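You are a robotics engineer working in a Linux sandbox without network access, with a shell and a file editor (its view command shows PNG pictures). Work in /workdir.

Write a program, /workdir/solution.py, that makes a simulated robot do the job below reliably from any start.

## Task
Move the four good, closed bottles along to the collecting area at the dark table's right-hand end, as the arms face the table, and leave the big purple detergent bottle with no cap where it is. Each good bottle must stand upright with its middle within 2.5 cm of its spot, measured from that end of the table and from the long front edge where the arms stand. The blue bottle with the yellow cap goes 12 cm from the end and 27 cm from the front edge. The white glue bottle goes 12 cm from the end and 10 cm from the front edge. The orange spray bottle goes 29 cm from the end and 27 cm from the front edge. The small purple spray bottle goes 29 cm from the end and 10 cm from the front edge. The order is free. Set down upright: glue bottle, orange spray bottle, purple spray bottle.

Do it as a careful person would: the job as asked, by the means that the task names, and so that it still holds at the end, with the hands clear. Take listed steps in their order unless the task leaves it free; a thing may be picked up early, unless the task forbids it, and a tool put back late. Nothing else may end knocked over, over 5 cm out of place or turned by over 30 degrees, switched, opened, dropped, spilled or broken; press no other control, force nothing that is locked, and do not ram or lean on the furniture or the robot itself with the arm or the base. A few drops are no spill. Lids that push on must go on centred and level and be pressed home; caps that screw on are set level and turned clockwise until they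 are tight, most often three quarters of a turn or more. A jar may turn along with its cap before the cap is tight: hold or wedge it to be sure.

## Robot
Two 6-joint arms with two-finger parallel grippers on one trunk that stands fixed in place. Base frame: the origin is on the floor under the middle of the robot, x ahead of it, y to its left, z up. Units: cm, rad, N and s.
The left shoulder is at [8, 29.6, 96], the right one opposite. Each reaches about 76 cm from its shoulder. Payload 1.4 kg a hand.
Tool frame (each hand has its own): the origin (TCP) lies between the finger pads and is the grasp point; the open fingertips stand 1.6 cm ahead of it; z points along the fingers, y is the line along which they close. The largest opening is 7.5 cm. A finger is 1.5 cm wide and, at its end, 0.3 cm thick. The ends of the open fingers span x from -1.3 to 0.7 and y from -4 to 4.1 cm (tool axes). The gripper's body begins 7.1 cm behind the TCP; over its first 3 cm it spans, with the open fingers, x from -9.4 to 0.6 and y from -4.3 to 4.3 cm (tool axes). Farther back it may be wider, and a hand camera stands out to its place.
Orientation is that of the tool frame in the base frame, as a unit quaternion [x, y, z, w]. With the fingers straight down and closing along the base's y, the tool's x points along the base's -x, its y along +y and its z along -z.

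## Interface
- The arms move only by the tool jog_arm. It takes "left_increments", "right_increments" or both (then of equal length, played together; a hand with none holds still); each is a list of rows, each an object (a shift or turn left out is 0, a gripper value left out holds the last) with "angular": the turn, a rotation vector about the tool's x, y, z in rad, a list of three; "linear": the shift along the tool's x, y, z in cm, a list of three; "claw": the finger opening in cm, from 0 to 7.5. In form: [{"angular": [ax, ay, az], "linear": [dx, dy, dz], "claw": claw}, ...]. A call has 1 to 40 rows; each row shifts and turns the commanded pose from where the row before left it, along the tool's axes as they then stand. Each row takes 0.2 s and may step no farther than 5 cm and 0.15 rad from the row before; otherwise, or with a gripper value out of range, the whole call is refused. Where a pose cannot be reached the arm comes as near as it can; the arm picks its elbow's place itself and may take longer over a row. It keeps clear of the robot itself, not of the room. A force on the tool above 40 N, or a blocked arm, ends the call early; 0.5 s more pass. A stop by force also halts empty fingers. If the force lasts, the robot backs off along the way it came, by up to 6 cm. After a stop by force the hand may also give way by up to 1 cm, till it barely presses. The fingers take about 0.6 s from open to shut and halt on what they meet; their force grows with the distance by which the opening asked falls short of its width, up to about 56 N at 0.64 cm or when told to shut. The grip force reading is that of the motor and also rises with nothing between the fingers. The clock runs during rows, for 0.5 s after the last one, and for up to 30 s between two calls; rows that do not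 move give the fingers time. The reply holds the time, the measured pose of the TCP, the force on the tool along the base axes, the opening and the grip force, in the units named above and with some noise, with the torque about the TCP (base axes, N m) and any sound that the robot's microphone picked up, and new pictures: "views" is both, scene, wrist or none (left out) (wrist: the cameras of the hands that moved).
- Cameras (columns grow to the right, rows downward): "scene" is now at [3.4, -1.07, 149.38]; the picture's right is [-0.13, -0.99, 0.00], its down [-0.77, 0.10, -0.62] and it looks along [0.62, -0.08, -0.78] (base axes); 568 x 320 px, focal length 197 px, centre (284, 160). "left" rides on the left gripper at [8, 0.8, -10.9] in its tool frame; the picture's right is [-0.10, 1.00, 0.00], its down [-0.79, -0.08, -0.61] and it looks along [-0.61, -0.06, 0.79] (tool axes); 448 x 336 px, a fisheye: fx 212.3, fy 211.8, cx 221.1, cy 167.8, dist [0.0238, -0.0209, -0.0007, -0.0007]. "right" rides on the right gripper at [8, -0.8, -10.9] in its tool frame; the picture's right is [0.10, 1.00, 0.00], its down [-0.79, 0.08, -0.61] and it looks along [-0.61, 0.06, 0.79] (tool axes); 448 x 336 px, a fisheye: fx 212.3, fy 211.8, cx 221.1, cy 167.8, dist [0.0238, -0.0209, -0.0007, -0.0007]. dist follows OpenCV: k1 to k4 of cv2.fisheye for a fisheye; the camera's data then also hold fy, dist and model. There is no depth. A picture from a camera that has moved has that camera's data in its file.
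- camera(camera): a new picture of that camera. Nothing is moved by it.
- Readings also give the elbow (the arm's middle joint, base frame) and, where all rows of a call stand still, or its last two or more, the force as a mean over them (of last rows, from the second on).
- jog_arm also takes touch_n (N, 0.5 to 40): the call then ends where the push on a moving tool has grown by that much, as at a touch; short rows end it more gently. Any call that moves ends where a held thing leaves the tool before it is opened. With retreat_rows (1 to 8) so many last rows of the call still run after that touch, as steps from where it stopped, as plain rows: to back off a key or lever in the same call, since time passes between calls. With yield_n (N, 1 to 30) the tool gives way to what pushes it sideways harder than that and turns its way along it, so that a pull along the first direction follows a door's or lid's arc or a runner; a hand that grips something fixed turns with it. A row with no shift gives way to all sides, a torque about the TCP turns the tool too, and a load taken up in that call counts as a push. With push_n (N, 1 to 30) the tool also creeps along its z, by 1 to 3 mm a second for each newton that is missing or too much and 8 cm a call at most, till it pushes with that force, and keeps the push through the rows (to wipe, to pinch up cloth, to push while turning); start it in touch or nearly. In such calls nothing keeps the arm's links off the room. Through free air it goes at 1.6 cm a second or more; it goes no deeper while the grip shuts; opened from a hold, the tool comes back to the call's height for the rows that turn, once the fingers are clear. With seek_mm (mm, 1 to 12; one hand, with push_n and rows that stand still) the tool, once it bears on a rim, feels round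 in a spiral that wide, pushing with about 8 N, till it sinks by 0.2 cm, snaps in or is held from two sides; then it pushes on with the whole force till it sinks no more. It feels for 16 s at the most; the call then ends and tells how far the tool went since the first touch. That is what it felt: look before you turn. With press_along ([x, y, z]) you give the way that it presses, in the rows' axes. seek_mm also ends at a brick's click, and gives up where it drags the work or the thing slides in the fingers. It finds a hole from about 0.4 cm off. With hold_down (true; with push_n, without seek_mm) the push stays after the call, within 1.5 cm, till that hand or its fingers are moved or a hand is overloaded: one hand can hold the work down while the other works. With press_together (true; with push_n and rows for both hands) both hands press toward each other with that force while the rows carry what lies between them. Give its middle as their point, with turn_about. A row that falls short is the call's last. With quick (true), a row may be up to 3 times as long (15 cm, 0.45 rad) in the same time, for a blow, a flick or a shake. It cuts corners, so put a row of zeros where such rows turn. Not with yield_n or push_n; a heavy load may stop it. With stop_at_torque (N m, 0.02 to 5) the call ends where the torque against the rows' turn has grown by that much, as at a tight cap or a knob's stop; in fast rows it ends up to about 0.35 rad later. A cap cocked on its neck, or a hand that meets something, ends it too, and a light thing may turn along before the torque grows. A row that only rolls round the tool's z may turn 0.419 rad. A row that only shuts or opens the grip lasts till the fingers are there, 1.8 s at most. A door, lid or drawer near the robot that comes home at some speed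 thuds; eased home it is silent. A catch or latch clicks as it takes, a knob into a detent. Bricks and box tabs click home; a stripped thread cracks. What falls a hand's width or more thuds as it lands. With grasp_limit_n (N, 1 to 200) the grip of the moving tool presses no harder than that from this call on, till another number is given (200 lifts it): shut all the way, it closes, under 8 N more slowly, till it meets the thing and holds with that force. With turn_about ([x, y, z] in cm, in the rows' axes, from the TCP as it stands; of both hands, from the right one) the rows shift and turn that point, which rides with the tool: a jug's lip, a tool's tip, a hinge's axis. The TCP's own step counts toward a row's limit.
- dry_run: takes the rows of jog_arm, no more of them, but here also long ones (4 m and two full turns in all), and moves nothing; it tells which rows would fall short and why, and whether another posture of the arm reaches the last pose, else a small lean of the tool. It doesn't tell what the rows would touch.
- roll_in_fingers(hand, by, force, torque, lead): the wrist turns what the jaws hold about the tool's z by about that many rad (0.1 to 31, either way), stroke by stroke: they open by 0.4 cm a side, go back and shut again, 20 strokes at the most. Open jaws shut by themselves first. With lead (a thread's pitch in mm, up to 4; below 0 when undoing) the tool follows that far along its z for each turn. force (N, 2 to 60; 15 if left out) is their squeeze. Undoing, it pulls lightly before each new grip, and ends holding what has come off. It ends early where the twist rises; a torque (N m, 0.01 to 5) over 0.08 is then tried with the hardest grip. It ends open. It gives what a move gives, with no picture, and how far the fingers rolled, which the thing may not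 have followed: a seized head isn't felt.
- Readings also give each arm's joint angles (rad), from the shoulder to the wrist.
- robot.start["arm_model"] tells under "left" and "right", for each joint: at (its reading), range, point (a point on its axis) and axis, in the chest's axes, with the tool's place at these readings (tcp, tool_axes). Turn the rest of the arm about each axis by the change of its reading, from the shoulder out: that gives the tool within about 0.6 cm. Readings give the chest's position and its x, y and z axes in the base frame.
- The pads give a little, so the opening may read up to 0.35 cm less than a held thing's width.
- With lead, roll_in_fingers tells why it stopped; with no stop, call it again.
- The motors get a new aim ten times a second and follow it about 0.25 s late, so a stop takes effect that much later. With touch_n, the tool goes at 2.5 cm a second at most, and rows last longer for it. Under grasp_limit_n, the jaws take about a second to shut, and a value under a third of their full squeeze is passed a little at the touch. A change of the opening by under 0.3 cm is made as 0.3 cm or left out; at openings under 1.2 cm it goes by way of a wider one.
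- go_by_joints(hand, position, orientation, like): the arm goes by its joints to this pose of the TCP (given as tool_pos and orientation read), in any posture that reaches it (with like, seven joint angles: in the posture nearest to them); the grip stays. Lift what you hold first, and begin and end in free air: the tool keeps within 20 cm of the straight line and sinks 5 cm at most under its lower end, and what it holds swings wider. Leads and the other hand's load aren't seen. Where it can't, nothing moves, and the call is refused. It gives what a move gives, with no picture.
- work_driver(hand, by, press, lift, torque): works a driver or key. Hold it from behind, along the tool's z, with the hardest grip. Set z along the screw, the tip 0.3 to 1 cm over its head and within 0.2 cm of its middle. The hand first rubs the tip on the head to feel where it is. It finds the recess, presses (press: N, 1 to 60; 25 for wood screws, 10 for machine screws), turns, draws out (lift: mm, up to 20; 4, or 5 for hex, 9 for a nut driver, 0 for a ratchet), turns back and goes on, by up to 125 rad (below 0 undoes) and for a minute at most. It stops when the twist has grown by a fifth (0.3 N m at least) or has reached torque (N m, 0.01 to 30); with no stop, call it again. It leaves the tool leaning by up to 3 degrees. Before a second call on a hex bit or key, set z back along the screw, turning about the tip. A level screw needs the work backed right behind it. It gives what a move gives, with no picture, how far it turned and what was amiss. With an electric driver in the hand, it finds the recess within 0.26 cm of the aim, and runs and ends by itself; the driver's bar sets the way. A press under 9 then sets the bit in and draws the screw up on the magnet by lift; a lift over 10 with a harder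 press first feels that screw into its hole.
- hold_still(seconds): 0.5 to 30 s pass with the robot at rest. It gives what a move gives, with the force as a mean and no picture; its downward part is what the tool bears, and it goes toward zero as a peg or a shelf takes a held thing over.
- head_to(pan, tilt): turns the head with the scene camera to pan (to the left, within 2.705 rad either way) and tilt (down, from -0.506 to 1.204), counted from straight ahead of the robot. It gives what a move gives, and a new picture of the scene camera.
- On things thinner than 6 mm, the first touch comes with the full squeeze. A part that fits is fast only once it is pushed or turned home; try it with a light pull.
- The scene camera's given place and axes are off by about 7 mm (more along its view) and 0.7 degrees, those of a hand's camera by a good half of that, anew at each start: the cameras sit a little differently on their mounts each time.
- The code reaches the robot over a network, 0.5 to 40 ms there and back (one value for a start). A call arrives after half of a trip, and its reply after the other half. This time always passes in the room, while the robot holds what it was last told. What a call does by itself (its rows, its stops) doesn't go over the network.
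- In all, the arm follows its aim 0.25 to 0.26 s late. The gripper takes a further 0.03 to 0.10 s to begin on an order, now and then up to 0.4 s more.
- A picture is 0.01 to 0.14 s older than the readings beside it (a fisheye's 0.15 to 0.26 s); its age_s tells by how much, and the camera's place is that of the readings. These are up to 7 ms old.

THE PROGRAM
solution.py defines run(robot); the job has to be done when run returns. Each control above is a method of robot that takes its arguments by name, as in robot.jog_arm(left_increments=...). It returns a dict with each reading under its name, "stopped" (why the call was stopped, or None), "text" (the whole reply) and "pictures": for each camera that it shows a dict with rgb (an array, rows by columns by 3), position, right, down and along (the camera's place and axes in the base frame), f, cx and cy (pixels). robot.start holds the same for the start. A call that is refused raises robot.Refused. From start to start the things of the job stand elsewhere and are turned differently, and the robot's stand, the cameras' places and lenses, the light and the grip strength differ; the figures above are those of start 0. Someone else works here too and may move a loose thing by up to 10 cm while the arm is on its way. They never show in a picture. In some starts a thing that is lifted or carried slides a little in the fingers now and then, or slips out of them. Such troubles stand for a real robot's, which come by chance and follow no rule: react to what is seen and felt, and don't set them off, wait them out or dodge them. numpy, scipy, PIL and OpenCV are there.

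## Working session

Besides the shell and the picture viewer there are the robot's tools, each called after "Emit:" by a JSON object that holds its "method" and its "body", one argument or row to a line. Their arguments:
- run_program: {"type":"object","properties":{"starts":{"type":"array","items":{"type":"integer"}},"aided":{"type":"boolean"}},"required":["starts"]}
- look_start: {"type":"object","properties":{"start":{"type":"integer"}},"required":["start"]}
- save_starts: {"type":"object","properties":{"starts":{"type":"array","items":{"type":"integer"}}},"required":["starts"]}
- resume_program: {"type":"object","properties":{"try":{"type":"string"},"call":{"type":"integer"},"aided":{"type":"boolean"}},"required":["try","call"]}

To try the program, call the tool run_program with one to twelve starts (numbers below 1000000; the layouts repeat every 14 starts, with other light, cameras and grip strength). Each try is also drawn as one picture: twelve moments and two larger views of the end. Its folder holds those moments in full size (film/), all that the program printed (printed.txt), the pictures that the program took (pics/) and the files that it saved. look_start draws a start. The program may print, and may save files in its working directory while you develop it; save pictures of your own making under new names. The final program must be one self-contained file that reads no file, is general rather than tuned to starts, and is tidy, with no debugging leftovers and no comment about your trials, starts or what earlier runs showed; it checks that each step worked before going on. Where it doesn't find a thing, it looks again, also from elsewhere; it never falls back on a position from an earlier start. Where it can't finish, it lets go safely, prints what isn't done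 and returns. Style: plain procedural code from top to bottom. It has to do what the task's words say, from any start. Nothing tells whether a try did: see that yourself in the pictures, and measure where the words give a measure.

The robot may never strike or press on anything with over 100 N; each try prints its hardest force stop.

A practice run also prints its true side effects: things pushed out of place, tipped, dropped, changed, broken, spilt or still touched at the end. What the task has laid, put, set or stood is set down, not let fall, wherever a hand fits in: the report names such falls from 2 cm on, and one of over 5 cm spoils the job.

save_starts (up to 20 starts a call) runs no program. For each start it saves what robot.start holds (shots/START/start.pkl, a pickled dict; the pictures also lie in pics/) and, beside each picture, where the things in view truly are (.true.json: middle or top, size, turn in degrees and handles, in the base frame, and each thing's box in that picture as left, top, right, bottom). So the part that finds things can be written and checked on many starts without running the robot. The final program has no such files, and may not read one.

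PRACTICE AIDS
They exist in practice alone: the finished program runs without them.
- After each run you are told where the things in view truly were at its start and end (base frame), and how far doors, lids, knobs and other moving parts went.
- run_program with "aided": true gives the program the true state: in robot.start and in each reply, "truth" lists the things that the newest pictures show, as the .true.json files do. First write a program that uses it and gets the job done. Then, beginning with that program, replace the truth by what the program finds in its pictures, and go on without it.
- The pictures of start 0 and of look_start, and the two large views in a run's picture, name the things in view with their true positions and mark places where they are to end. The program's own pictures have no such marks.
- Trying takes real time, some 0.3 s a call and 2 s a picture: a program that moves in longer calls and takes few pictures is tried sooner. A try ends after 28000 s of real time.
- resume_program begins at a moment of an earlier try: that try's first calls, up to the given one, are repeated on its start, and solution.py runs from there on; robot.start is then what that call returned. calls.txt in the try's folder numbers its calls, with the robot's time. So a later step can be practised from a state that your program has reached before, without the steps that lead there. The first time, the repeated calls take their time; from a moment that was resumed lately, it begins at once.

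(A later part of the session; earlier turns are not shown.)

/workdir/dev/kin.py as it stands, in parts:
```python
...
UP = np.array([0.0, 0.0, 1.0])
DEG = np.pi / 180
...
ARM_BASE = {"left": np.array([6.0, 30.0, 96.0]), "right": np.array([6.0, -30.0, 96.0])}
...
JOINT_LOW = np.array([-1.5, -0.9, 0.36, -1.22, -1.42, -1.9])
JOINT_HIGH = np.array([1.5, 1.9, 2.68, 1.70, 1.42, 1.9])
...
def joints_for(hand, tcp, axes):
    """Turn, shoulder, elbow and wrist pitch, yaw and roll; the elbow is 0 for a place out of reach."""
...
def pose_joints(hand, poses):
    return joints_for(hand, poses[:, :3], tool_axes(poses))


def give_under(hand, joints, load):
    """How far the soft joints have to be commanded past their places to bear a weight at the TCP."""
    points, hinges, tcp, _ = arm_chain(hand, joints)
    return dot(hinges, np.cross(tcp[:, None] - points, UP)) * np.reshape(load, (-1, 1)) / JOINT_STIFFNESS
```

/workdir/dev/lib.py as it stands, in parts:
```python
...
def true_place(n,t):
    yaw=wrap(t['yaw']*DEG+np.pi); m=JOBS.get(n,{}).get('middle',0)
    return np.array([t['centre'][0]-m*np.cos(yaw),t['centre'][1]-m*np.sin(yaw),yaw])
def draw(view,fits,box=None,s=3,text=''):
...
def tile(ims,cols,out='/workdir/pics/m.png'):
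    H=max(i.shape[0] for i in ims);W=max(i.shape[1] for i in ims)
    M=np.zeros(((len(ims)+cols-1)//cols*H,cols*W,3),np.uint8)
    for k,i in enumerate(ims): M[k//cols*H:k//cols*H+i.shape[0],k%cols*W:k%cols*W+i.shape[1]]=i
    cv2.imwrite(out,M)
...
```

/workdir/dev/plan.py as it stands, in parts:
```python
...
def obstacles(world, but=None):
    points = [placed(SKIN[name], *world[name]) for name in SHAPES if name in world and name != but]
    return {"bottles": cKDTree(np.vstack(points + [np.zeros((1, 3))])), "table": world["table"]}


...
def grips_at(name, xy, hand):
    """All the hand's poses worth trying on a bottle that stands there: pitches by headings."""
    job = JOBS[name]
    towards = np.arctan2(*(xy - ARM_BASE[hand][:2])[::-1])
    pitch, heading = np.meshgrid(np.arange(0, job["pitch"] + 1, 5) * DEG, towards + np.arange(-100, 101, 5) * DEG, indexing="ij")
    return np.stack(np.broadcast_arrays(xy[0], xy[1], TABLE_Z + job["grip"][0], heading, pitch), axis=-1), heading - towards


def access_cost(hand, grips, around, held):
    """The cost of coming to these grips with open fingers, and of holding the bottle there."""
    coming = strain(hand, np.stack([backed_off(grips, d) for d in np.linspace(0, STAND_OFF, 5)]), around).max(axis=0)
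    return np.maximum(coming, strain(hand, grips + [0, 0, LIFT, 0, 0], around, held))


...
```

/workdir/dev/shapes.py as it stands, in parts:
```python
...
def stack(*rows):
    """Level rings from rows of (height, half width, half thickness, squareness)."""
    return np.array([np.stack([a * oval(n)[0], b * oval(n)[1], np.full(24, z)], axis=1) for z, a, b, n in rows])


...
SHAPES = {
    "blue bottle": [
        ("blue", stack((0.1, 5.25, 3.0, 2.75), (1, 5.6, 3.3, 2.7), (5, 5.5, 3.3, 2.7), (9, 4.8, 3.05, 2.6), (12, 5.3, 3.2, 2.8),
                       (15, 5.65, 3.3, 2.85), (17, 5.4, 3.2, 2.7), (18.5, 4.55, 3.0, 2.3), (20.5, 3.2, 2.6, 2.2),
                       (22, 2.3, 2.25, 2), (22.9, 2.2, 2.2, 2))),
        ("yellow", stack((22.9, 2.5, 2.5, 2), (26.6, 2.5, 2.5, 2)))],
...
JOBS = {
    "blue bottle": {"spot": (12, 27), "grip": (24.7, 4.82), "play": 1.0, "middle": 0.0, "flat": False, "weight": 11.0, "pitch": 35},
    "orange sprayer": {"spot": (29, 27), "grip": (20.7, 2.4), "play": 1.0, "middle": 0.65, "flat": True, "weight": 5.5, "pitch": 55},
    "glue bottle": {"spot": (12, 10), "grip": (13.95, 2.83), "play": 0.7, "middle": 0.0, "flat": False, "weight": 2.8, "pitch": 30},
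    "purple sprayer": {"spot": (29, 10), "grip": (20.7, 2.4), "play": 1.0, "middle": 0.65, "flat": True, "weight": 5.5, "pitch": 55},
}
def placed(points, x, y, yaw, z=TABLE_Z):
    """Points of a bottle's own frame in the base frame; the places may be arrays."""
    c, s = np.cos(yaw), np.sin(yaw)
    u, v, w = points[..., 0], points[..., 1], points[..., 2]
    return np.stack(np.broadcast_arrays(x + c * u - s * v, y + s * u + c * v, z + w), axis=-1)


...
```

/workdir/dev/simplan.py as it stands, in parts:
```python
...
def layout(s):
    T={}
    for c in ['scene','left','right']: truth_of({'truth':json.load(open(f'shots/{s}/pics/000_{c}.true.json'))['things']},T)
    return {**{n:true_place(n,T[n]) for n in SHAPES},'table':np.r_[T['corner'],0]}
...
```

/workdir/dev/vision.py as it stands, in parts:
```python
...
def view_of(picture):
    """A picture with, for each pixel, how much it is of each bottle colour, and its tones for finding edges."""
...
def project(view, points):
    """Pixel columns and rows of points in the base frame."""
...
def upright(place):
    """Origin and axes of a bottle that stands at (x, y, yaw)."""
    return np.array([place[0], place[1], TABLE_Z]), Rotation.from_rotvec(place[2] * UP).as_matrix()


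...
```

```bash
cd /workdir && cat dev/near.py && cat > /tmp/b.py <<'E'
exec(open('/workdir/dev/lib.py').read())
ims=[]
for run,calls in (('009_start46',(104,184,759,863,52,716)),('009_start44',None)):
    L=pickle.load(open(f'runs/{run}/log.pkl','rb'))
    for e in L:
        if e['tag']=='near' and (calls is None or e['call'] in calls):
            v=view_of(e['pic']); o,a=upright(e['place']); c=project(v,o+8*UP)
            ims.append(draw({**v,'up to':0.45*JOBS[e['name']]['grip'][0]},[(e['name'],o,a)],(max(0,c[0]-35),max(0,c[1]-40),c[0]+35,c[1]+30),5,f"{run[-2:]} {e['call']} {e['match']:.2f}"))
tile(ims[:15],5)
E
python3 /tmp/b.py
```

```text
exec(open('/workdir/dev/lib.py').read())
np.set_printoptions(precision=1)
for run in sys.argv[1:]:
    L=pickle.load(open(f'/workdir/runs/{run}/log.pkl','rb')); off={}; s=run[4:]
    for e in L:
        if e['tag']=='seen' and e['name'] in JOBS and e['match']>SURE: off[e['name']]=e['place'][:2]-true_place(e['name'],e['T'][e['name']])[:2]
    for e in L:
        if e['tag']=='plan': plan=e['plan']
        if e['tag']=='near':
            n=e['name']; p,m=find_near(view_of(e['pic']),n,moved({},n,plan['put'],plan['held'])[n],4.0)
            s+=f" | {e['call']} {n[:2]} {m:.2f} {p[:2]-true_place(n,e['T'][n])[:2]-off[n]}"
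    print(s)
```

View /workdir/pics/m.png

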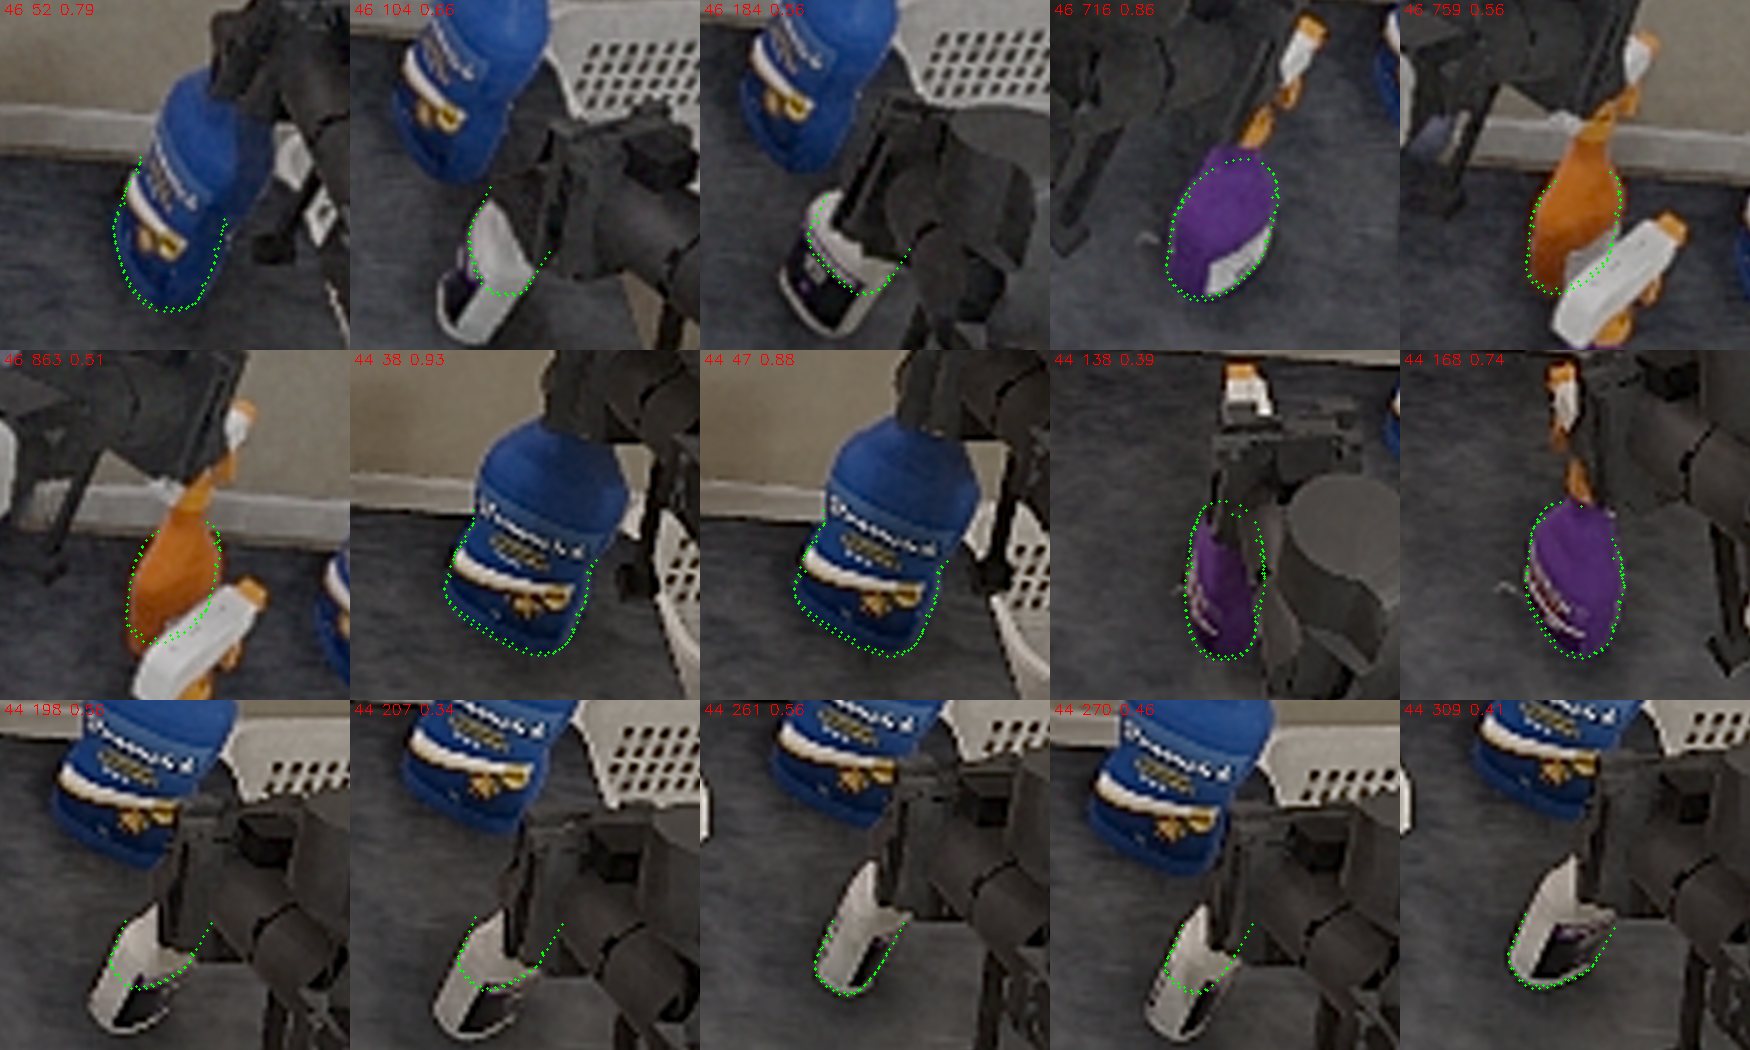

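```bash
cd /workdir && grep -E 'PLAN|TRIES|FINAL|!!|Not' runs/009_start55/printed.txt | cut -c1-200; cat > /tmp/c.py <<'E'
exec(open('/workdir/dev/lib.py').read())
L=pickle.load(open('runs/009_start55/log.pkl','rb'))
w={}
for e in L:
    if e['tag']=='seen' and e['match']>.3: w[e['name']]=e['place']
pickle.dump(w,open('/tmp/w55.pkl','wb'))
for n in w: print(n,w[n]/[1,1,DEG], true_place(n,e['T'][n])/[1,1,DEG] if n!='table' else e['T']['corner'])
n='orange sprayer'; around=obstacles(w,n)
for hand in ARM_BASE:
    picks,swing=grips_at(n,w[n][:2],hand)
    j=pose_joints(hand,picks.reshape(-1,5)); both=np.stack([j,j+give_under(hand,j,6.3)])
    sl=np.minimum(both-JOINT_LOW,JOINT_HIGH-both).min(0).reshape(*picks.shape[:2],6)
    ac=access_cost(hand,picks,around,None)
    print(hand,'head',np.round(picks[0,:,3]/DEG).astype(int))
    for r in range(len(picks)):
        print(f"{picks[r,0,4]/DEG:3.0f}",' '.join((f"{ac[r,c]:3.0f}" if ac[r,c]<1000 else (' J%d'%sl[r,c].argmin() if sl[r,c].min()<0 else '  o')) for c in range(picks.shape[1])))
E
python3 /tmp/c.py
```

```text
PLAN blue bottle left [ 73.9   8.2 104.7 -12.8   5. ] [ 49.5  -3.3 104.7 -37.4   5. ] c9
PLAN blue bottle right [ 50.   -2.4 104.7  32.1  15. ] [ 66.6 -20.1 104.7   9.2  15. ] c1
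  !! call 59 stopped in row 4 (right hand): the held thing left the tool; the commanded pose is now the measured one []
PLAN blue bottle right [ 50.6  -2.7 104.7  31.5  15. ] [ 66.6 -20.1 104.7   9.2  15. ] c1
PLAN glue bottle right [47.2 10.  94.  44.2 25. ] [ 49.6 -20.3  94.   12.6  25. ] c1
PLAN purple sprayer right [ 49.3  23.  100.7  95.8   0. ] [ 49.   -3.6 100.7  31.6   0. ] c4
Not done: the orange sprayer stands 29.6 cm from its spot.
TRIES bl/l bl/r lost bl/r near near gl/r near near pu/r near near
FINAL seen {'bl': [0.0, -0.5], 'or': [-3.5, 29.4], 'gl': [-0.3, -0.2], 'pu': [0.1, 0.3]}
FINAL true {'bl': ([-0.3, -0.1], 0), 'or': ([-3.8, 29.0], 0), 'gl': ([-0.5, 0.5], 0), 'pu': ([0.1, 0.5], 0)}
table [ 39.73 -32.32   0.4 ] [ 39. -33.]
blue bottle [ 66.66 -20.66  35.39] [ 65.7 -21.1  42. ]
glue bottle [ 49.37 -20.41 -23.23] [ 48.5 -20.5 -28. ]
orange sprayer [62.96 25.61 87.25] [62.2  24.35 90.  ]
purple sprayer [49.09 -3.29 35.45] [48.55 -3.85 33.  ]
detergent [59.13 44.16 89.68] [59.  42.8 90. ]
left head [-104  -99  -94  -89  -84  -79  -74  -69  -64  -59  -54  -49  -44  -39  -34  -29  -24  -19  -14   -9   -4    1    6   11   16   21   26   31   36   41   46   51   56
   61   66   71   76   81   86   91   96]
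  0  J3  J3  J3  J3  J3  J3  J4  J4   o   o   o   o  19  12   8   5   3   2   1   0   0   0   0   0   0   0   0   0   0   1   3   o   o  J4  J4  J3  J3  J3  J3  J3  J3
  5  J3  J3  J3  J3  J3  J3  J4  J4   o   o   o   o  16  10   6   3   2   1   1   0   0   0   0   0   0   0   0   0   0   1   3   5   o  J4  J4  J3  J3  J3  J3  J3  J3
 10  J3  J3  J3  J3  J3  J2  J2   o   o   o   o   o  15   8   5   2   1   0   0   0   0   0   0   0   0   0   0   0   0   0   1   3   o   o  J2  J2  J3  J3  J3  J3  J3
 15  J3  J3  J3  J3  J3  J2  J2   o   o   o   o   o  13   6   3   2   1   0   0   0   0   0   0   0   0   0   0   0   0   0   0   1   o   o  J2  J2  J3  J3  J3  J3  J3
 20  J3  J3  J3  J3  J3  J2  J2  J2   o   o   o   o  11   5   2   1   0   0   0   0   0   0   0   0   0   0   0   0   0   0   0   0   o  J2  J2  J2  J3  J3  J3  J3  J3
 25  J3  J3  J3  J3  J3  J2  J2  J2  J2   o   o  19  10   4   1   0   0   0   0   0   0   0   0   0   0   0   0   0   0   0   0   5  J2  J2  J2  J2  J3  J3  J3  J3  J3
 30  J3  J3  J3  J3  J2  J2  J2  J2  J2   o   o  16   8   3   0   0   0   0   0   0   0   0   0   0   0   0   0   0   0   0   1   o  J2  J2  J2  J2  J2  J3  J3  J3  J3
 35  J3  J3  J3  J3  J2  J2  J2  J2  J2  J2   o  14   6   2   0   0   0   0   0   0   0   0   0   0   0   0   0   0   0   2   o  J2  J2  J2  J2  J2  J2  J3  J3  J3  J3
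 40  J3  J3  J3  J3  J2  J2  J2  J2  J2  J2  J2  J2   o   1   0   0   0   0   0   0   0   0   0   0   0   0   0   1   o  J2  J2  J2  J2  J2  J2  J2  J2  J3  J3  J3  J3
 45  J3  J3  J3  J3  J2  J2  J2  J2  J2  J2  J2  J2  J2   o   o   4   2   1   0   0   0   0   0   1   2   4   o   o  J2  J2  J2  J2  J2  J2  J2  J2  J2  J3  J3  J3  J3
 50  J3  J3  J3  J2  J2  J2  J2  J2  J2  J2  J2  J2  J2  J2  J2  J2  J2   o   o   o   o   o   o   o  J2  J2  J2  J2  J2  J2  J2  J2  J2  J2  J2  J2  J2  J2  J3  J3  J3
 55  J3  J3  J3  J2  J2  J2  J2  J2  J2  J2  J2  J2  J2  J2  J2  J2  J2  J2  J2  J2  J2  J2  J2  J2  J2  J2  J2  J2  J2  J2  J2  J2  J2  J2  J2  J2  J2  J2  J3  J3  J3
right head [-56 -51 -46 -41 -36 -31 -26 -21 -16 -11  -6  -1   4   9  14  19  24  29  34  39  44  49  54  59  64  69  74  79  84  89  94  99 104 109 114 119 124 129 134 139 144]
  0  J3  J3  J3  J3  J3  J2  J2  J2  J2  J2  J2  J2  J2  J2  J2  J2  J2  J2  J2  J2  J2  J2  J2  J2  J2  J2  J2  J2  J2  J2  J2  J2  J2  J2  J2  J2  J3  J3  J3  J3  J3
  5  J3  J3  J3  J3  J3  J2  J2  J2  J2  J2  J2  J2  J2  J2  J2  J2  J2  J2  J2  J2  J2  J2  J2  J2  J2  J2  J2  J2  J2  J2  J2  J2  J2  J2  J2  J2  J3  J3  J3  J3  J3
 10  J3  J3  J3  J3  J2  J2  J2  J2  J2  J2  J2  J2  J2  J2  J2  J2  J2  J2  J2  J2  J2  J2  J2  J2  J2  J2  J2  J2  J2  J2  J2  J2  J2  J2  J2  J2  J2  J3  J3  J3  J3
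 15  J3  J3  J3  J3  J2  J2  J2  J2  J2  J2  J2  J2  J2  J2  J2  J2  J2  J2  J2  J2  J2  J2  J2  J2  J2  J2  J2  J2  J2  J2  J2  J2  J2  J2  J2  J2  J2  J3  J3  J3  J3
 20  J3  J3  J3  J3  J2  J2  J2  J2  J2  J2  J2  J2  J2  J2  J2  J2  J2  J2  J2  J2  J2  J2  J2  J2  J2  J2  J2  J2  J2  J2  J2  J2  J2  J2  J2  J2  J2  J3  J3  J3  J3
 25  J3  J3  J3  J2  J2  J2  J2  J2  J2  J2  J2  J2  J2  J2  J2  J2  J2  J2  J2  J2  J2  J2  J2  J2  J2  J2  J2  J2  J2  J2  J2  J2  J2  J2  J2  J2  J2  J2  J3  J3  J3
 30  J3  J3  J3  J2  J2  J2  J2  J2  J2  J2  J2  J2  J2  J2  J2  J2  J2  J2  J2  J2  J2  J2  J2  J2  J2  J2  J2  J2  J2  J2  J2  J2  J2  J2  J2  J2  J2  J2  J3  J3  J3
 35  J3  J3  J3  J2  J2  J2  J2  J2  J2  J2  J2  J2  J2  J2  J2  J2  J2  J2  J2  J2  J2  J2  J2  J2  J2  J2  J2  J2  J2  J2  J2  J2  J2  J2  J2  J2  J2  J2  J3  J3  J3
 40  J3  J3  J2  J2  J2  J2  J2  J2  J2  J2  J2  J2  J2  J2  J2  J2  J2  J2  J2  J2  J2  J2  J2  J2  J2  J2  J2  J2  J2  J2  J2  J2  J2  J2  J2  J2  J2  J2  J2  J3  J3
 45  J3  J3  J2  J2  J2  J2  J2  J2  J2  J2  J2  J2  J2  J2  J2  J2  J2  J2  J2  J2  J2  J2  J2  J2  J2  J2  J2  J2  J2  J2  J2  J2  J2  J2  J2  J2  J2  J2  J2  J3  J3
 50  J3  J2  J2  J2  J2  J2  J2  J2  J2  J2  J2  J2  J2  J2  J2  J2  J2  J2  J2  J2  J2  J2  J2  J2  J2  J2  J2  J2  J2  J2  J2  J2  J2  J2  J2  J2  J2  J2  J2  J2  J3
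 55  J3  J2  J2  J2  J2  J2  J2  J2  J2  J2  J2  J2  J2  J2  J2  J2  J2  J2  J2  J2  J2  J2  J2  J2  J2  J2  J2  J2  J2  J2  J2  J2  J2  J2  J2  J2  J2  J2  J2  J2  J3
```

View /workdir/runs/009_start55/film.png

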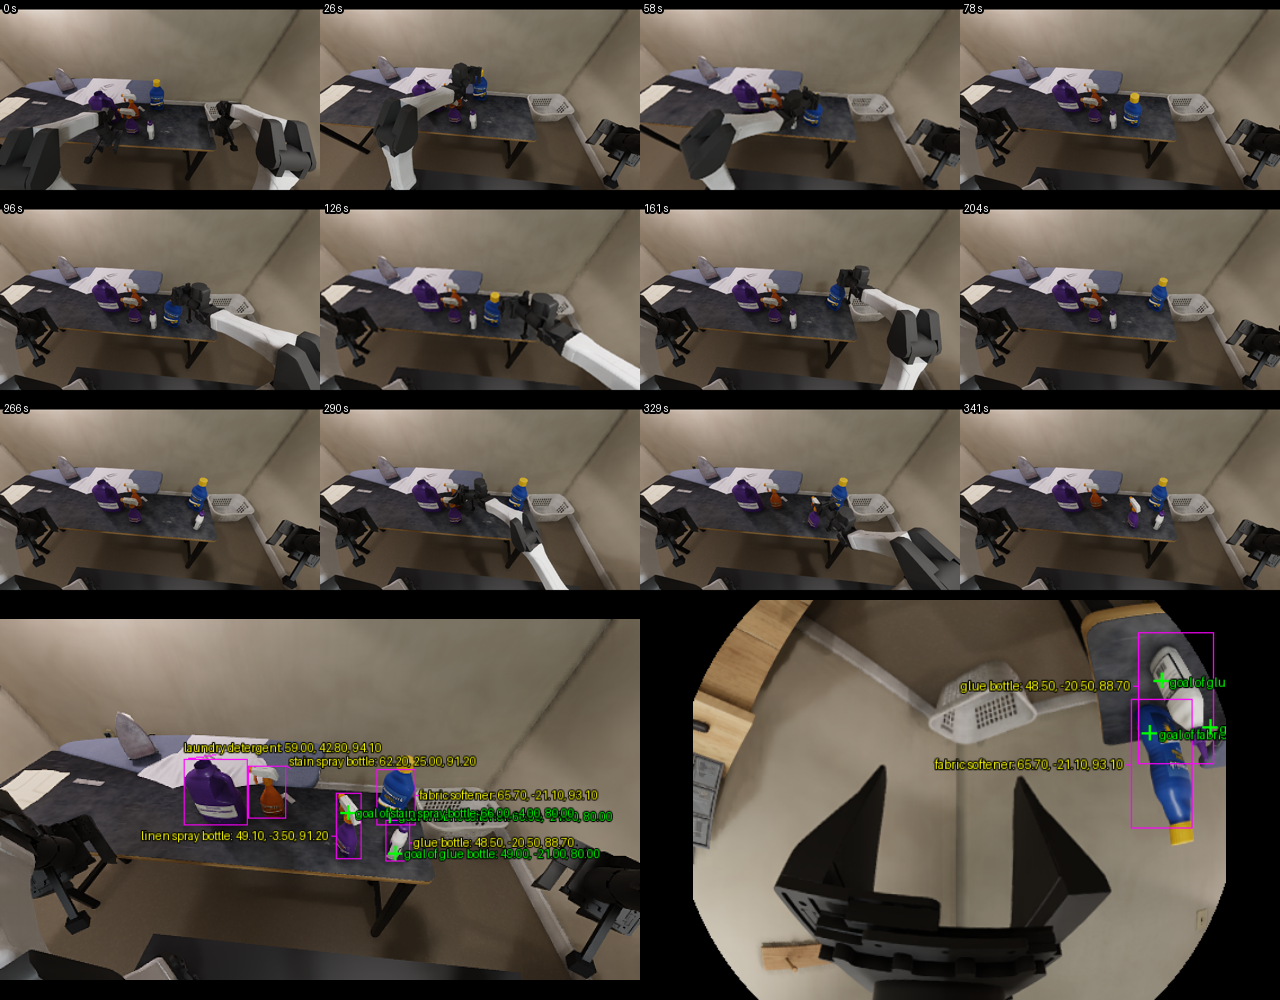

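```bash
cd /workdir && cat > /tmp/d.py <<'E'
__name__='x'
exec(open('/workdir/dev/simplan.py').read())
np.set_printoptions(precision=0)
for s in range(14):
    w=layout(s); print(s,'tab',w['table'][:2],' '.join(f"{n[:2]}{np.r_[w[n][:2]-w['table'][:2],w[n][2]/DEG]}" for n in SHAPES))
E
python3 /tmp/d.py; python3 dev/simplan.py 0 1 2 3 4 5 6 7 8 9 10 11 12 13
```

```text
0 tab [ 39. -43.] bl[19. 59. 90.] gl[   8.   62. -150.] or[23. 77. 90.] pu[ 6. 75. 90.] de[20. 94. 90.]
1 tab [ 34. -38.] bl[18. 61. 90.] gl[ 8. 67. -1.] or[23. 77. 90.] pu[ 9. 79. 90.] de[ 20. 100.  90.]
2 tab [ 39. -38.] bl[13. 47. 90.] gl[   8.   58. -178.] or[21. 71. 90.] pu[ 8. 70. 90.] de[20. 87. 90.]
3 tab [ 39. -38.] bl[24. 52. 90.] gl[ 7. 52. 44.] or[20. 78. 90.] pu[ 6. 80. 90.] de[20. 97. 90.]
4 tab [ 34. -38.] bl[16. 61. 90.] gl[ 8. 53. 17.] or[16. 74. 90.] pu[ 8. 77. 90.] de[20. 94. 90.]
5 tab [ 34. -38.] bl[35. 42. 90.] gl[   8.   44. -109.] or[23. 52. 90.] pu[ 8. 56. 90.] de[20. 76. 90.]
6 tab [ 34. -33.] bl[26. 39. 90.] gl[ 9. 40. 32.] or[18. 50. 90.] pu[ 8. 51. 90.] de[20. 69. 90.]
7 tab [ 34. -38.] bl[16. 62. 90.] gl[  7.  65. -78.] or[22. 80. 90.] pu[ 9. 80. 90.] de[20. 97. 90.]
8 tab [ 39. -43.] bl[18. 57. 90.] gl[ 7. 58. 12.] or[17. 80. 90.] pu[ 7. 81. 90.] de[20. 98. 90.]
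9 tab [ 39. -38.] bl[30. 42. 90.] gl[   9.   59. -128.] or[17. 69. 90.] pu[ 7. 73. 90.] de[20. 91. 90.]
10 tab [ 39. -38.] bl[24. 50. 90.] gl[  11.   61. -177.] or[20. 72. 90.] pu[10. 70. 90.] de[20. 96. 90.]
11 tab [ 39. -38.] bl[18. 60. 90.] gl[ 7. 49. 79.] or[20. 78. 90.] pu[ 8. 75. 90.] de[20. 97. 90.]
12 tab [ 34. -38.] bl[21. 47. 90.] gl[   9.   45. -147.] or[19. 73. 90.] pu[ 8. 71. 95.] de[20. 91. 90.]
13 tab [ 39. -33.] bl[34. 40. 90.] gl[ 8. 42.  2.] or[23. 57. 90.] pu[10. 55. 90.] de[20. 76. 90.]
0 bl/r p10 h41>-1 c2 r9,9 | gl/r p25 h50>-1 c2 r9,7 | pu/r p0 h78>-5 c8 r9,9 | or/l p10 h64>-39@[56.49 -3.59] c35 r9,6 | or/l p0 h-39>-56 c11 r9,5 8s
1 bl/r p5 h49>4 c3 r9,9 | or/l p20 h65>-35 c13 r6,5 | gl/r p20 h58>-19 c2 r9,7 | pu/l p25 h67>-46 c11 r9,9 2s
2 bl/r p15 h40>4 c2 r9,9 | gl/r p25 h55>5 c2 r9,6 | pu/r p0 h71>6 c13 r9,6 | or/l p10 h63>-58 c28 r9,6 7s
3 bl/r p5 h38>4 c2 r9,7 | or/l p10 h71>-33 c17 r4,4 | gl/r p25 h48>5 c2 r9,9 | pu/l p25 h66>-42 c11 r9,9 2s
4 bl/r p0 h85>4 c4 r9,5 | gl/r p25 h51>-14 c2 r9,9 | pu/l p20 h65>-46 c23 r9,2 | or/l p20 h63>-50 c15 r9,9 6s
5 bl/r p0 h29>4 c2 r9,5 | or/r p0 h85>21 c3 r6,6 | gl/r p25 h45>-14 c2 r9,6 | pu/r p25 h88>29 c2 r9,9 2s
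6 bl/r p15 h34>9 c2 r9,6 | or/r p5 h96>25 c12 r6,2 | gl/r p25 h75>33 c3 r9,6 | pu/r p25 h88>34 c2 r9,9 2s
7 bl/r p10 h51>4 c4 r9,8 | or/l p20 h69>-35 c12 r5,4 | gl/r p25 h58>-14 c2 r9,9 | pu/l p25 h68>-46 c11 r9,9 2s
8 bl/r p15 h41>-1 c2 r9,8 | gl/r p25 h49>-1 c2 r9,9 | pu/l p30 h66>-46 c17 r9,4 | or/l p25 h63>-25@[56.41  6.28] c26 r9,9 | or/l p0 h-25>-46 c3 r9,9 6s
9 bl/r p5 h28>4 c2 r9,9 | gl/r p25 h50>5 c2 r9,8 | pu/l p25 h62>-42 c20 r9,4 | or/l p10 h56>-48 c27 r9,9 6s
10 bl/r p5 h36>4 c2 r9,9 | gl/r p15 h85>-20 c2 r9,6 | pu/l p25 h58>-42 c21 r9,4 | or/l p10 h65>-48 c20 r9,9 6s
11 bl/l p15 h-9>-42@[49. -9.] c8 r6,7 | bl/r p15 h26>4 c1 r9,9 | gl/r p25 h46>5 c2 r9,9 | pu/l p25 h64>-42 c16 r9,5 | or/l p10 h71>-48 c16 r9,9 6s
12 bl/r p20 h39>4 c2 r9,5 | gl/r p25 h45>-14 c2 r9,9 | pu/r p0 h86>-1 c6 r9,4 | or/l p20 h61>-60 c19 r9,8 5s
13 bl/l p0 h6>-38@[49. -4.] c9 r4,4 | bl/r p15 h31>9 c1 r9,9 | gl/r p25 h44>12 c1 r9,7 | pu/r p5 h91>31 c2 r9,6 | or/l p10 h54>-65 c32 r5,5 7s
```

```bash
cd /workdir && grep -v '^ *$' runs/009_start42/printed.txt | cut -c1-170 | tail -42
```

```text
173 open   pu err[ 0.   0.3 -0.3] z101.7 L0.0 w7.49
PLAN orange sprayer left [ 61.5  34.  100.7  54.1   0. ] [ 65.8 -11.9 100.7 -55.2   0. ] c29
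181 d11    or m0.89 err[-0.1  0.2  0.2] z104.7 L0.0 w7.49 grip[ 5.  -0.6 10.9] | [61.9, 34.8] tilt0 foot0.0
184 d6     or m0.79 err[-0.  -0.1  0.2] z101.9 L0.0 w7.49 grip[ 2.1 -0.1  5.5] | [61.9, 34.8] tilt0 foot0.0
186 d2     or m0.78 err[-0.1 -0.1  0.1] z100.8 L0.0 w7.49 grip[ 0.5 -0.2  3. ] | [61.9, 34.8] tilt0 foot0.0
188 d0     or m0.62 err[-0.  -0.1  0.3] z100.5 L0.0 w7.49 grip[ 0.4  0.  -0.3] | [61.9, 34.8] tilt0 foot0.0
190 closed or m0.79 err[-0.1  0.2  0.2] z100.4 L0.0 w2.48 grip[ 0.8 -0.2  0.2] | [62.9, 35.3] tilt1 foot0.0
  !! call 194 stopped in row 3 (left hand): the held thing left the tool; the commanded pose is now the measured one []
195 lost   or err[-0.  0.  0.] z106.6 L0.0 w0.0
197 open   or err[ 0. -0.  0.] z106.6 L0.0 w7.49
PLAN orange sprayer left [ 63.2  33.8 100.7  43.8   0. ] [ 65.8 -11.9 100.7 -55.2   0. ] c9
206 d11    or m0.87 err[ 0.1 -0.   0.1] z104.6 L0.0 w7.49 grip[ 4.9 -0.3 11.3] | [64.3, 34.5] tilt0 foot0.0
209 d6     or m0.85 err[-0. -0. -0.] z101.7 L0.0 w7.49 grip[ 2.  -0.1  5.7] | [64.3, 34.5] tilt0 foot0.0
211 d2     or m0.73 err[ 0.  -0.   0.1] z100.7 L0.0 w7.49 grip[ 1.2 -0.1  2.1] | [64.3, 34.5] tilt0 foot0.0
213 d0     or m0.77 err[-0.  -0.1  0.2] z99.7 L0.0 w7.49 grip[ 0.2 -0.   0. ] | [64.3, 34.5] tilt0 foot0.0
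215 closed or m0.81 err[0.1 0.1 0.4] z100.0 L0.0 w2.51 grip[ 0.3 -0.2  0.1] | [64.7, 34.4] tilt1 foot0.0
  !! call 217 stopped in row 14 (left hand): the held thing left the tool; the commanded pose is now the measured one []
218 lost   or err[ 0.  -0.  -0.1] z105.7 L0.0 w0.0
220 open   or err[0.  0.  0.2] z105.9 L0.0 w7.49
PLAN orange sprayer left [ 63.8  33.1 100.7  43.1   0. ] [ 65.8 -11.9 100.7 -55.2   0. ] c9
229 d11    or m0.92 err[ 0.   0.  -0.2] z104.3 L0.0 w7.49 grip[ 4.7 -0.6 11.5] | [64.9, 33.7] tilt0 foot0.0
232 d6     or m0.79 err[ 0.1 -0.  -0. ] z101.7 L0.0 w7.49 grip[1.7 0.1 5.7] | [64.9, 33.7] tilt0 foot0.0
235 d2     or m0.72 err[ 0.2 -0.1 -0. ] z100.8 L0.0 w7.49 grip[ 0.9 -0.   2. ] | [64.9, 33.7] tilt0 foot0.0
237 d0     or m0.80 err[ 0.  -0.   0.2] z100.0 L0.0 w7.49 grip[ 0.2 -0.2 -0.2] | [64.9, 33.7] tilt0 foot0.0
239 closed or m0.80 err[-0.1  0.4  0.2] z100.1 L0.0 w2.41 grip[ 0.4 -0.2 -0.5] | [64.9, 33.9] tilt1 foot-0.1
244 held   or m0.79 err[ 0.3  0.2 -0. ] z102.2 L7.4 w2.38 grip[ 0.5 -0.3 -0.5] | [65.8, 33.4] tilt4 foot1.8
248 held   or m0.82 err[0.2 0.4 0.4] z102.8 L5.9 w2.38 grip[ 0.5 -0.3 -0.5] | [67.4, 25.9] tilt4 foot2.3
251 held   or m0.82 err[0.4 0.3 0.4] z102.8 L5.4 w2.38 grip[ 0.5 -0.3 -0.5] | [68.7, 18.3] tilt4 foot2.3
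253 held   or m0.81 err[ 0.1  0.1 -0.3] z102.2 L5.4 w2.38 grip[ 0.5 -0.3 -0.5] | [67.9, 11.2] tilt3 foot1.6
256 held   or m0.81 err[ 0.2  0.5 -0.2] z102.5 L4.9 w2.38 grip[ 0.4 -0.3 -0.5] | [67.4, 4.6] tilt3 foot1.8
258 held   or m0.79 err[ 0.2  0.5 -0.1] z102.6 L4.9 w2.38 grip[ 0.5 -0.3 -0.5] | [66.5, -3.3] tilt3 foot1.9
260 held   or m0.79 err[ 0.3  0.4 -0.1] z102.7 L4.9 w2.38 grip[ 0.8 -0.2 -0.5] | [65.6, -11.4] tilt3 foot1.6
263 down   or err[0.3 0.4 0.1] z100.8 L0.0 w2.38
264 near   or m0.81 err[0.3 0.4 0.1] z100.8 L0.0 w2.38 miss[ 1.  -1.8] place[ 64.8 -10.1  -1. ] | [65.7, -11.5] tilt3 foot-0.1
266 held   or m0.82 err[ 0.4  0.2 -0.3] z102.7 L5.5 w2.38 grip[ 0.7 -0.2 -0.4] | [65.8, -11.6] tilt3 foot1.6
271 held   or m0.82 err[ 0.2  0.5 -2.5] z100.6 L8.1 w2.38 grip[ 0.4 -0.2 -0.4] | [66.6, -13.0] tilt3 foot-0.1
274 down   or err[0.2 0.2 0. ] z100.5 L0.0 w2.38
275 near   or m0.75 err[0.2 0.2 0. ] z100.5 L0.0 w2.38 miss[-0.1 -0.4] place[ 66.  -11.5  -1. ] | [66.8, -13.2] tilt2 foot-0.1
277 open   or err[-0.2  0.4 -4. ] z96.5 L0.0 w7.49
TRIES bl/r near near gl/r near near pu/r near near or/l lost or/l lost or/l near near
FINAL seen {'bl': [0.1, 0.4], 'or': [-0.7, 0.4], 'gl': [-0.2, -0.0], 'pu': [-0.3, -0.4]}
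FINAL true {'bl': ([1.0, 0.6], 0), 'or': ([0.3, 0.8], 0), 'gl': ([-0.1, 0.5], 0), 'pu': ([-0.1, 0.3], 0)}
```

```bash
cd /workdir && cat > /tmp/e.py <<'E'
exec(open('/workdir/dev/lib.py').read())
L=pickle.load(open('runs/009_start42/log.pkl','rb'))
for e in L:
    if e['hand']=='left' and e['call']>=229:
        a=e['arm']; tcp,ax=a['command']
        print(e['call'],e['tag'],'read',np.array(e['now']['left_joint angles']),'cmd',joints_for('left',tcp[None],ax[None])[0],'want',pose_joints('left',a['pose'][None])[0],'trim',a['trim'],np.array(e['now']['left_contact_force']))
E
python3 /tmp/e.py; sed -n 262,282p runs/009_start42/calls.txt | cut -c1-250; python3 -c "
import pickle
s=pickle.load(open('/workdir/shots/0/start.pkl','rb'))
print(s['arm_model']['left'])"
```

```text
229 d11 read [ 0.38  0.37  0.    1.94 -0.75  2.71 -0.02] cmd [-0.39  0.38  1.69 -0.5   1.14  0.01] want [-0.38  0.37  1.7  -0.49  1.13  0.  ] trim [-0.    0.01 -0.01 -0.01  0.01  0.01] [-3.8  1.9 -0.5]
232 d6 read [ 0.26  0.53  0.    1.82 -0.78  2.58  0.  ] cmd [-0.26  0.54  1.57 -0.53  1.01 -0.01] want [-0.27  0.52  1.58 -0.53  1.02  0.  ] trim [ 0.    0.02 -0.01 -0.   -0.01 -0.01] [-5.8  0.6  0. ]
235 d2 read [ 0.2   0.61  0.    1.73 -0.77  2.52  0.  ] cmd [-0.2   0.62  1.48 -0.52  0.95 -0.01] want [-0.2   0.6   1.49 -0.52  0.95  0.  ] trim [ 0.    0.01 -0.01  0.   -0.01 -0.01] [-3.9 -0.2  0.9]
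237 d0 read [ 0.17  0.66  0.    1.67 -0.76  2.49 -0.  ] cmd [-0.16  0.68  1.42 -0.52  0.91 -0.01] want [-0.17  0.66  1.43 -0.52  0.92  0.  ] trim [ 0.    0.01 -0.01  0.   -0.01 -0.01] [-9.7  1.   0.7]
239 closed read [ 0.16  0.66  0.    1.66 -0.76  2.49 -0.03] cmd [-0.16  0.68  1.42 -0.52  0.91 -0.01] want [-0.17  0.66  1.43 -0.52  0.92  0.  ] trim [ 0.    0.01 -0.01  0.   -0.01 -0.01] [-3.7  0.5  1. ]
244 held read [ 0.16  0.64  0.    1.63 -0.71  2.49  0.  ] cmd [-0.16  0.58  1.35 -0.57  0.91 -0.01] want [-0.17  0.62  1.39 -0.45  0.92  0.  ] trim [ 0.    0.01 -0.01  0.   -0.01 -0.01] [-0.4 -0.4 -7.7]
248 held read [ 0.25  0.64  0.    1.6  -0.68  2.33  0.  ] cmd [-0.25  0.61  1.33 -0.54  0.75 -0.01] want [-0.26  0.63  1.37 -0.43  0.76  0.  ] trim [ 0.    0.01 -0.01  0.   -0.01 -0.01] [-0.7  0.2 -4.6]
251 held read [ 0.3   0.66  0.    1.56 -0.67  2.08  0.  ] cmd [-0.31  0.62  1.3  -0.53  0.5  -0.01] want [-0.31  0.65  1.34 -0.42  0.51  0.  ] trim [ 0.    0.01 -0.01  0.   -0.01 -0.01] [ 3.1 -0.8 -4.8]
253 held read [ 0.3   0.66  0.    1.57 -0.66  1.64  0.  ] cmd [-0.3   0.62  1.29 -0.54  0.06 -0.01] want [-0.3   0.65  1.33 -0.41  0.07  0.  ] trim [ 0.    0.01 -0.01  0.   -0.01 -0.01] [-4.6  0.8 -5.5]
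256 held read [ 0.34  0.74  0.    1.42 -0.58  1.37  0.  ] cmd [-0.34  0.71  1.14 -0.46 -0.21 -0.01] want [-0.34  0.73  1.18 -0.35 -0.2  -0.  ] trim [ 0.    0.01 -0.01  0.   -0.01 -0.01] [-2.4  1.7 -4.3]
258 held read [ 0.42  0.86  0.    1.19 -0.47  1.25  0.  ] cmd [-0.42  0.84  0.91 -0.35 -0.33 -0.01] want [-0.43  0.86  0.95 -0.24 -0.33 -0.  ] trim [ 0.    0.01 -0.01  0.   -0.01 -0.01] [-14.    6.   -5.5]
260 held read [ 0.5   1.1   0.    0.73 -0.26  1.11  0.  ] cmd [-0.5   1.07  0.46 -0.13 -0.47 -0.01] want [-0.5   1.1   0.5  -0.03 -0.46 -0.  ] trim [ 0.    0.01 -0.01  0.   -0.01 -0.01] [-15.4   9.   -5.3]
263 down read [ 0.5   1.12  0.    0.79 -0.33  1.1   0.  ] cmd [-0.5   1.13  0.56 -0.1  -0.47 -0.01] want [-0.5   1.11  0.57 -0.11 -0.46 -0.  ] trim [ 0.    0.01 -0.01  0.   -0.01 -0.01] [ 2.1 -1.1  0.3]
264 near read [ 0.5   1.12  0.    0.79 -0.33  1.1   0.  ] cmd [-0.5   1.13  0.56 -0.1  -0.47 -0.01] want [-0.5   1.11  0.57 -0.11 -0.46 -0.  ] trim [ 0.    0.01 -0.01  0.   -0.01 -0.01] [ 2.1 -1.1  0.3]
266 held read [ 0.5   1.13  0.    0.7  -0.25  1.1   0.  ] cmd [-0.5   1.07  0.45 -0.14 -0.47 -0.01] want [-0.5   1.1   0.5  -0.03 -0.46 -0.  ] trim [ 0.    0.01 -0.01  0.   -0.01 -0.01] [-7.3  5.  -6.5]
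271 held read [ 0.51  1.28  0.    0.5  -0.23  1.11  0.01] cmd [-0.52  1.29  0.31  0.04 -0.45 -0.01] want [-0.52  1.35  0.    0.22 -0.44 -0.  ] trim [ 0.    0.01 -0.01  0.   -0.01 -0.01] [-4.6  3.5  2.4]
274 down read [ 0.52  1.29  0.    0.48 -0.23  1.12 -0.  ] cmd [-0.52  1.31  0.31  0.07 -0.45 -0.01] want [-0.52  1.29  0.22  0.06 -0.44 -0.  ] trim [ 0.    0.01 -0.01  0.   -0.01 -0.01] [-2.1  2.3  3.5]
275 near read [ 0.52  1.29  0.    0.48 -0.23  1.12 -0.  ] cmd [-0.52  1.31  0.31  0.07 -0.45 -0.01] want [-0.52  1.29  0.22  0.06 -0.44 -0.  ] trim [ 0.    0.01 -0.01  0.   -0.01 -0.01] [-2.1  2.3  3.5]
277 open read [ 0.52  1.3   0.    0.52 -0.16  1.12  0.  ] cmd [-0.52  1.31  0.31  0.07 -0.45 -0.01] want [-0.52  1.29  0.22  0.06 -0.44 -0.  ] trim [ 0.    0.01 -0.01  0.   -0.01 -0.01] [-3.5  1.1  1.2]
262 403.3 s jog_arm
263 404.6 s jog_arm
264 404.6 s camera
265 408.0 s jog_arm
266 408.0 s camera
267 409.6 s jog_arm
268 410.7 s jog_arm
269 411.8 s jog_arm
270 412.7 s jog_arm
271 412.7 s camera
272 415.5 s jog_arm
273 419.2 s jog_arm
274 420.3 s jog_arm
275 420.3 s camera
276 421.9 s jog_arm
277 423.2 s jog_arm
278 425.8 s jog_arm
279 434.3 s jog_arm
280 435.0 s jog_arm
281 436.0 s head_to
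282 436.0 s camera
{'at': [0.19164, 0.13177, 0.0, 2.07048, 0.93969, 1.5612, 0.19042], 'range': [[-2.58309, 3.01942], [-1.53589, 2.05949], [0.0, 0.0], [0.03491, 3.05433], [-1.53589, 1.53589], [0.03491, 3.10669], [-2.05949, 2.05949]], 'point': [[6.0, 30.0, -4.09], [7.96, 29.62, 0.0], [7.96, 29.62, 0.0], [11.37, 28.96, 26.17], [34.26, 24.52, 16.55], [38.14, 23.77, 9.15], [34.25, 24.49, 5.62]], 'axis': [[0.0, 0.0, -1.0], [0.1904, 0.9817, 0.0], [0.0, 0.0, 0.0], [0.1904, 0.9817, 0.0], [0.1904, 0.9817, 0.0], [0.9817, -0.1904, -0.0002], [0.002, 0.0094, 1.0]], 'slides': [False, False, False, False, False, False, False], 'tcp': [29.82, 24.37, -7.47], 'tool_axes': [[-1.0, 0.0012, 0.002], [0.0012, 1.0, -0.0094], [-0.002, -0.0094, -1.0]]}
```

```bash
cd /workdir && python3 -c "
import json
for s in (0,1,6):
  for t in json.load(open(f'shots/{s}/pics/000_scene.true.json'))['things']:
    if 'bottle' not in t['name'] and s<2 or 'table' in t['name']: print(s,t)
" | cut -c1-260; cat dev/t2.py; cat > /tmp/f.py <<'E'
exec(open('/workdir/dev/lib.py').read())
ims=[]
for run in ('009_start44','009_start42','009_start46','009_start55'):
    L=pickle.load(open(f'runs/{run}/log.pkl','rb'))
    e=[e for e in L if e['tag']=='seen' and e['name']=='table'][0]
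    v=view_of(e['pic']); c=project(v,np.r_[e['place'][:2]+[20,15],80])
    x0,y0=int(c[0]-75),int(c[1]-50)
    im=draw(v,[],None,6,run)
    for u in project(v,placed(np.array([[0,0,0],[0,15,0],[0,30,0],[10,0,0],[20,0,0],[30,0,0],[40,0,0],[40,15,0],[40,30,0.]]),*e['place'])): cv2.circle(im,tuple(np.round((u+.5)*6-.5).astype(int).tolist()),2,(0,255,0),-1)
    ims.append(im[y0*6:(y0+105)*6,x0*6:(x0+150)*6])
tile(ims,2)
E
python3 /tmp/f.py
```

```text
0 {'name': 'fabric softener', 'centre': [58.2, 15.8, 93.1], 'size': [11.2, 6.6, 26.3], 'yaw': -90.0, 'tilt': 0, 'foot_top_z': [80.0, 106.3], 'box': [202, 125, 240, 171]}
0 {'name': 'table right end', 'top': [58.5, -24.0, 80.0], 'size': [34.0, 35.0], 'yaw': -90.0}
0 {'name': 'lid', 'centre': [58.2, 15.8, 104.8], 'size': [5.0, 5.0, 3.6], 'yaw': -90.0, 'tilt': 0, 'foot_top_z': [103.0, 106.6], 'box': [202, 113, 220, 130]}
0 {'name': 'laundry detergent', 'centre': [59.0, 51.0, 94.1], 'size': [16.5, 9.2, 28.3], 'yaw': -90.0, 'tilt': 0, 'foot_top_z': [80.0, 108.3], 'handles': [[59.0, 44.3, 96.3]], 'box': [86, 123, 157, 169]}
0 {'name': 'chevron reflector', 'centre': [70.4, 12.0, 80.0], 'corners': [[74.0, 12.0, 80.0], [69.3, 17.2, 80.0], [67.7, 15.8, 80.0], [69.3, 6.8, 80.0]], 'top_z': 80.0, 'own_corners': [[67.7, 15.8, 80.0], [67.7, 8.2, 80.0], [74.0, 12.0, 80.0], [74.0, 12.0, 80.
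1 {'name': 'fabric softener', 'centre': [52.0, 23.4, 93.1], 'size': [11.2, 6.6, 26.3], 'yaw': -90.0, 'tilt': 0, 'foot_top_z': [80.0, 106.3], 'box': [234, 128, 269, 177]}
1 {'name': 'table right end', 'top': [53.5, -19.0, 80.0], 'size': [34.0, 35.0], 'yaw': -90.0}
1 {'name': 'lid', 'centre': [52.0, 23.4, 104.8], 'size': [5.0, 5.0, 3.6], 'yaw': -90.0, 'tilt': 0, 'foot_top_z': [103.0, 106.6], 'box': [238, 114, 255, 133]}
1 {'name': 'chevron reflector', 'centre': [65.4, 17.0, 80.0], 'corners': [[69.0, 17.0, 80.0], [64.3, 22.2, 80.0], [62.7, 20.8, 80.0], [64.3, 11.8, 80.0]], 'top_z': 80.0, 'own_corners': [[62.7, 20.8, 80.0], [62.7, 13.2, 80.0], [69.0, 17.0, 80.0], [69.0, 17.0, 8
1 {'name': 'laundry detergent', 'centre': [54.0, 61.5, 94.1], 'size': [16.5, 9.2, 28.3], 'yaw': -90.0, 'tilt': 0, 'foot_top_z': [80.0, 108.3], 'handles': [[54.0, 54.8, 96.3]], 'box': [127, 100, 187, 162]}
6 {'name': 'table right end', 'top': [53.5, -14.0, 80.0], 'size': [34.0, 35.0], 'yaw': -90.0}
exec(open('/workdir/dev/lib.py').read())
ims=[]; E=[]
for f in sorted(glob.glob('runs/007*/survey.pkl')):
    L=pickle.load(open(f,'rb')); T={}
    for r in L: truth_of(r,T)
    for k,r in enumerate(L):
        v=view_of(r['pictures']['scene']); t0=time.time(); tb,tm=find_table(v); g={n:spot_of({'table':tb},n) for n in JOBS}; s=f"{f[9:16]} {k} "; fits=[]
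        if g is None: s+='NOGOAL'
        else:
            e=np.array([g[n]-(T['corner']+JOBS[n]['spot'][::-1]) for n in JOBS]); s+=f"t{tm:.2f}"; E.append(e.mean(0))
        for n in SHAPES:
            p,m=find_standing(v,n); d=p-true_place(n,T[n]); fits.append((n,*upright(p)))
            s+=f"|{n[:2]} {d[0]:4.1f} {d[1]:4.1f} {wrap(d[2],np.pi if n[:2] in('bl','gl','de') else 2*np.pi)/DEG:4.0f} m{m:.2f}"
        print(s,f'{time.time()-t0:.1f}s')
        if k==0: ims.append(draw(v,fits,(90,70,330,225),2,f[9:16]))
print(np.mean(E,0),np.std(E,0))
tile(ims,3)
```

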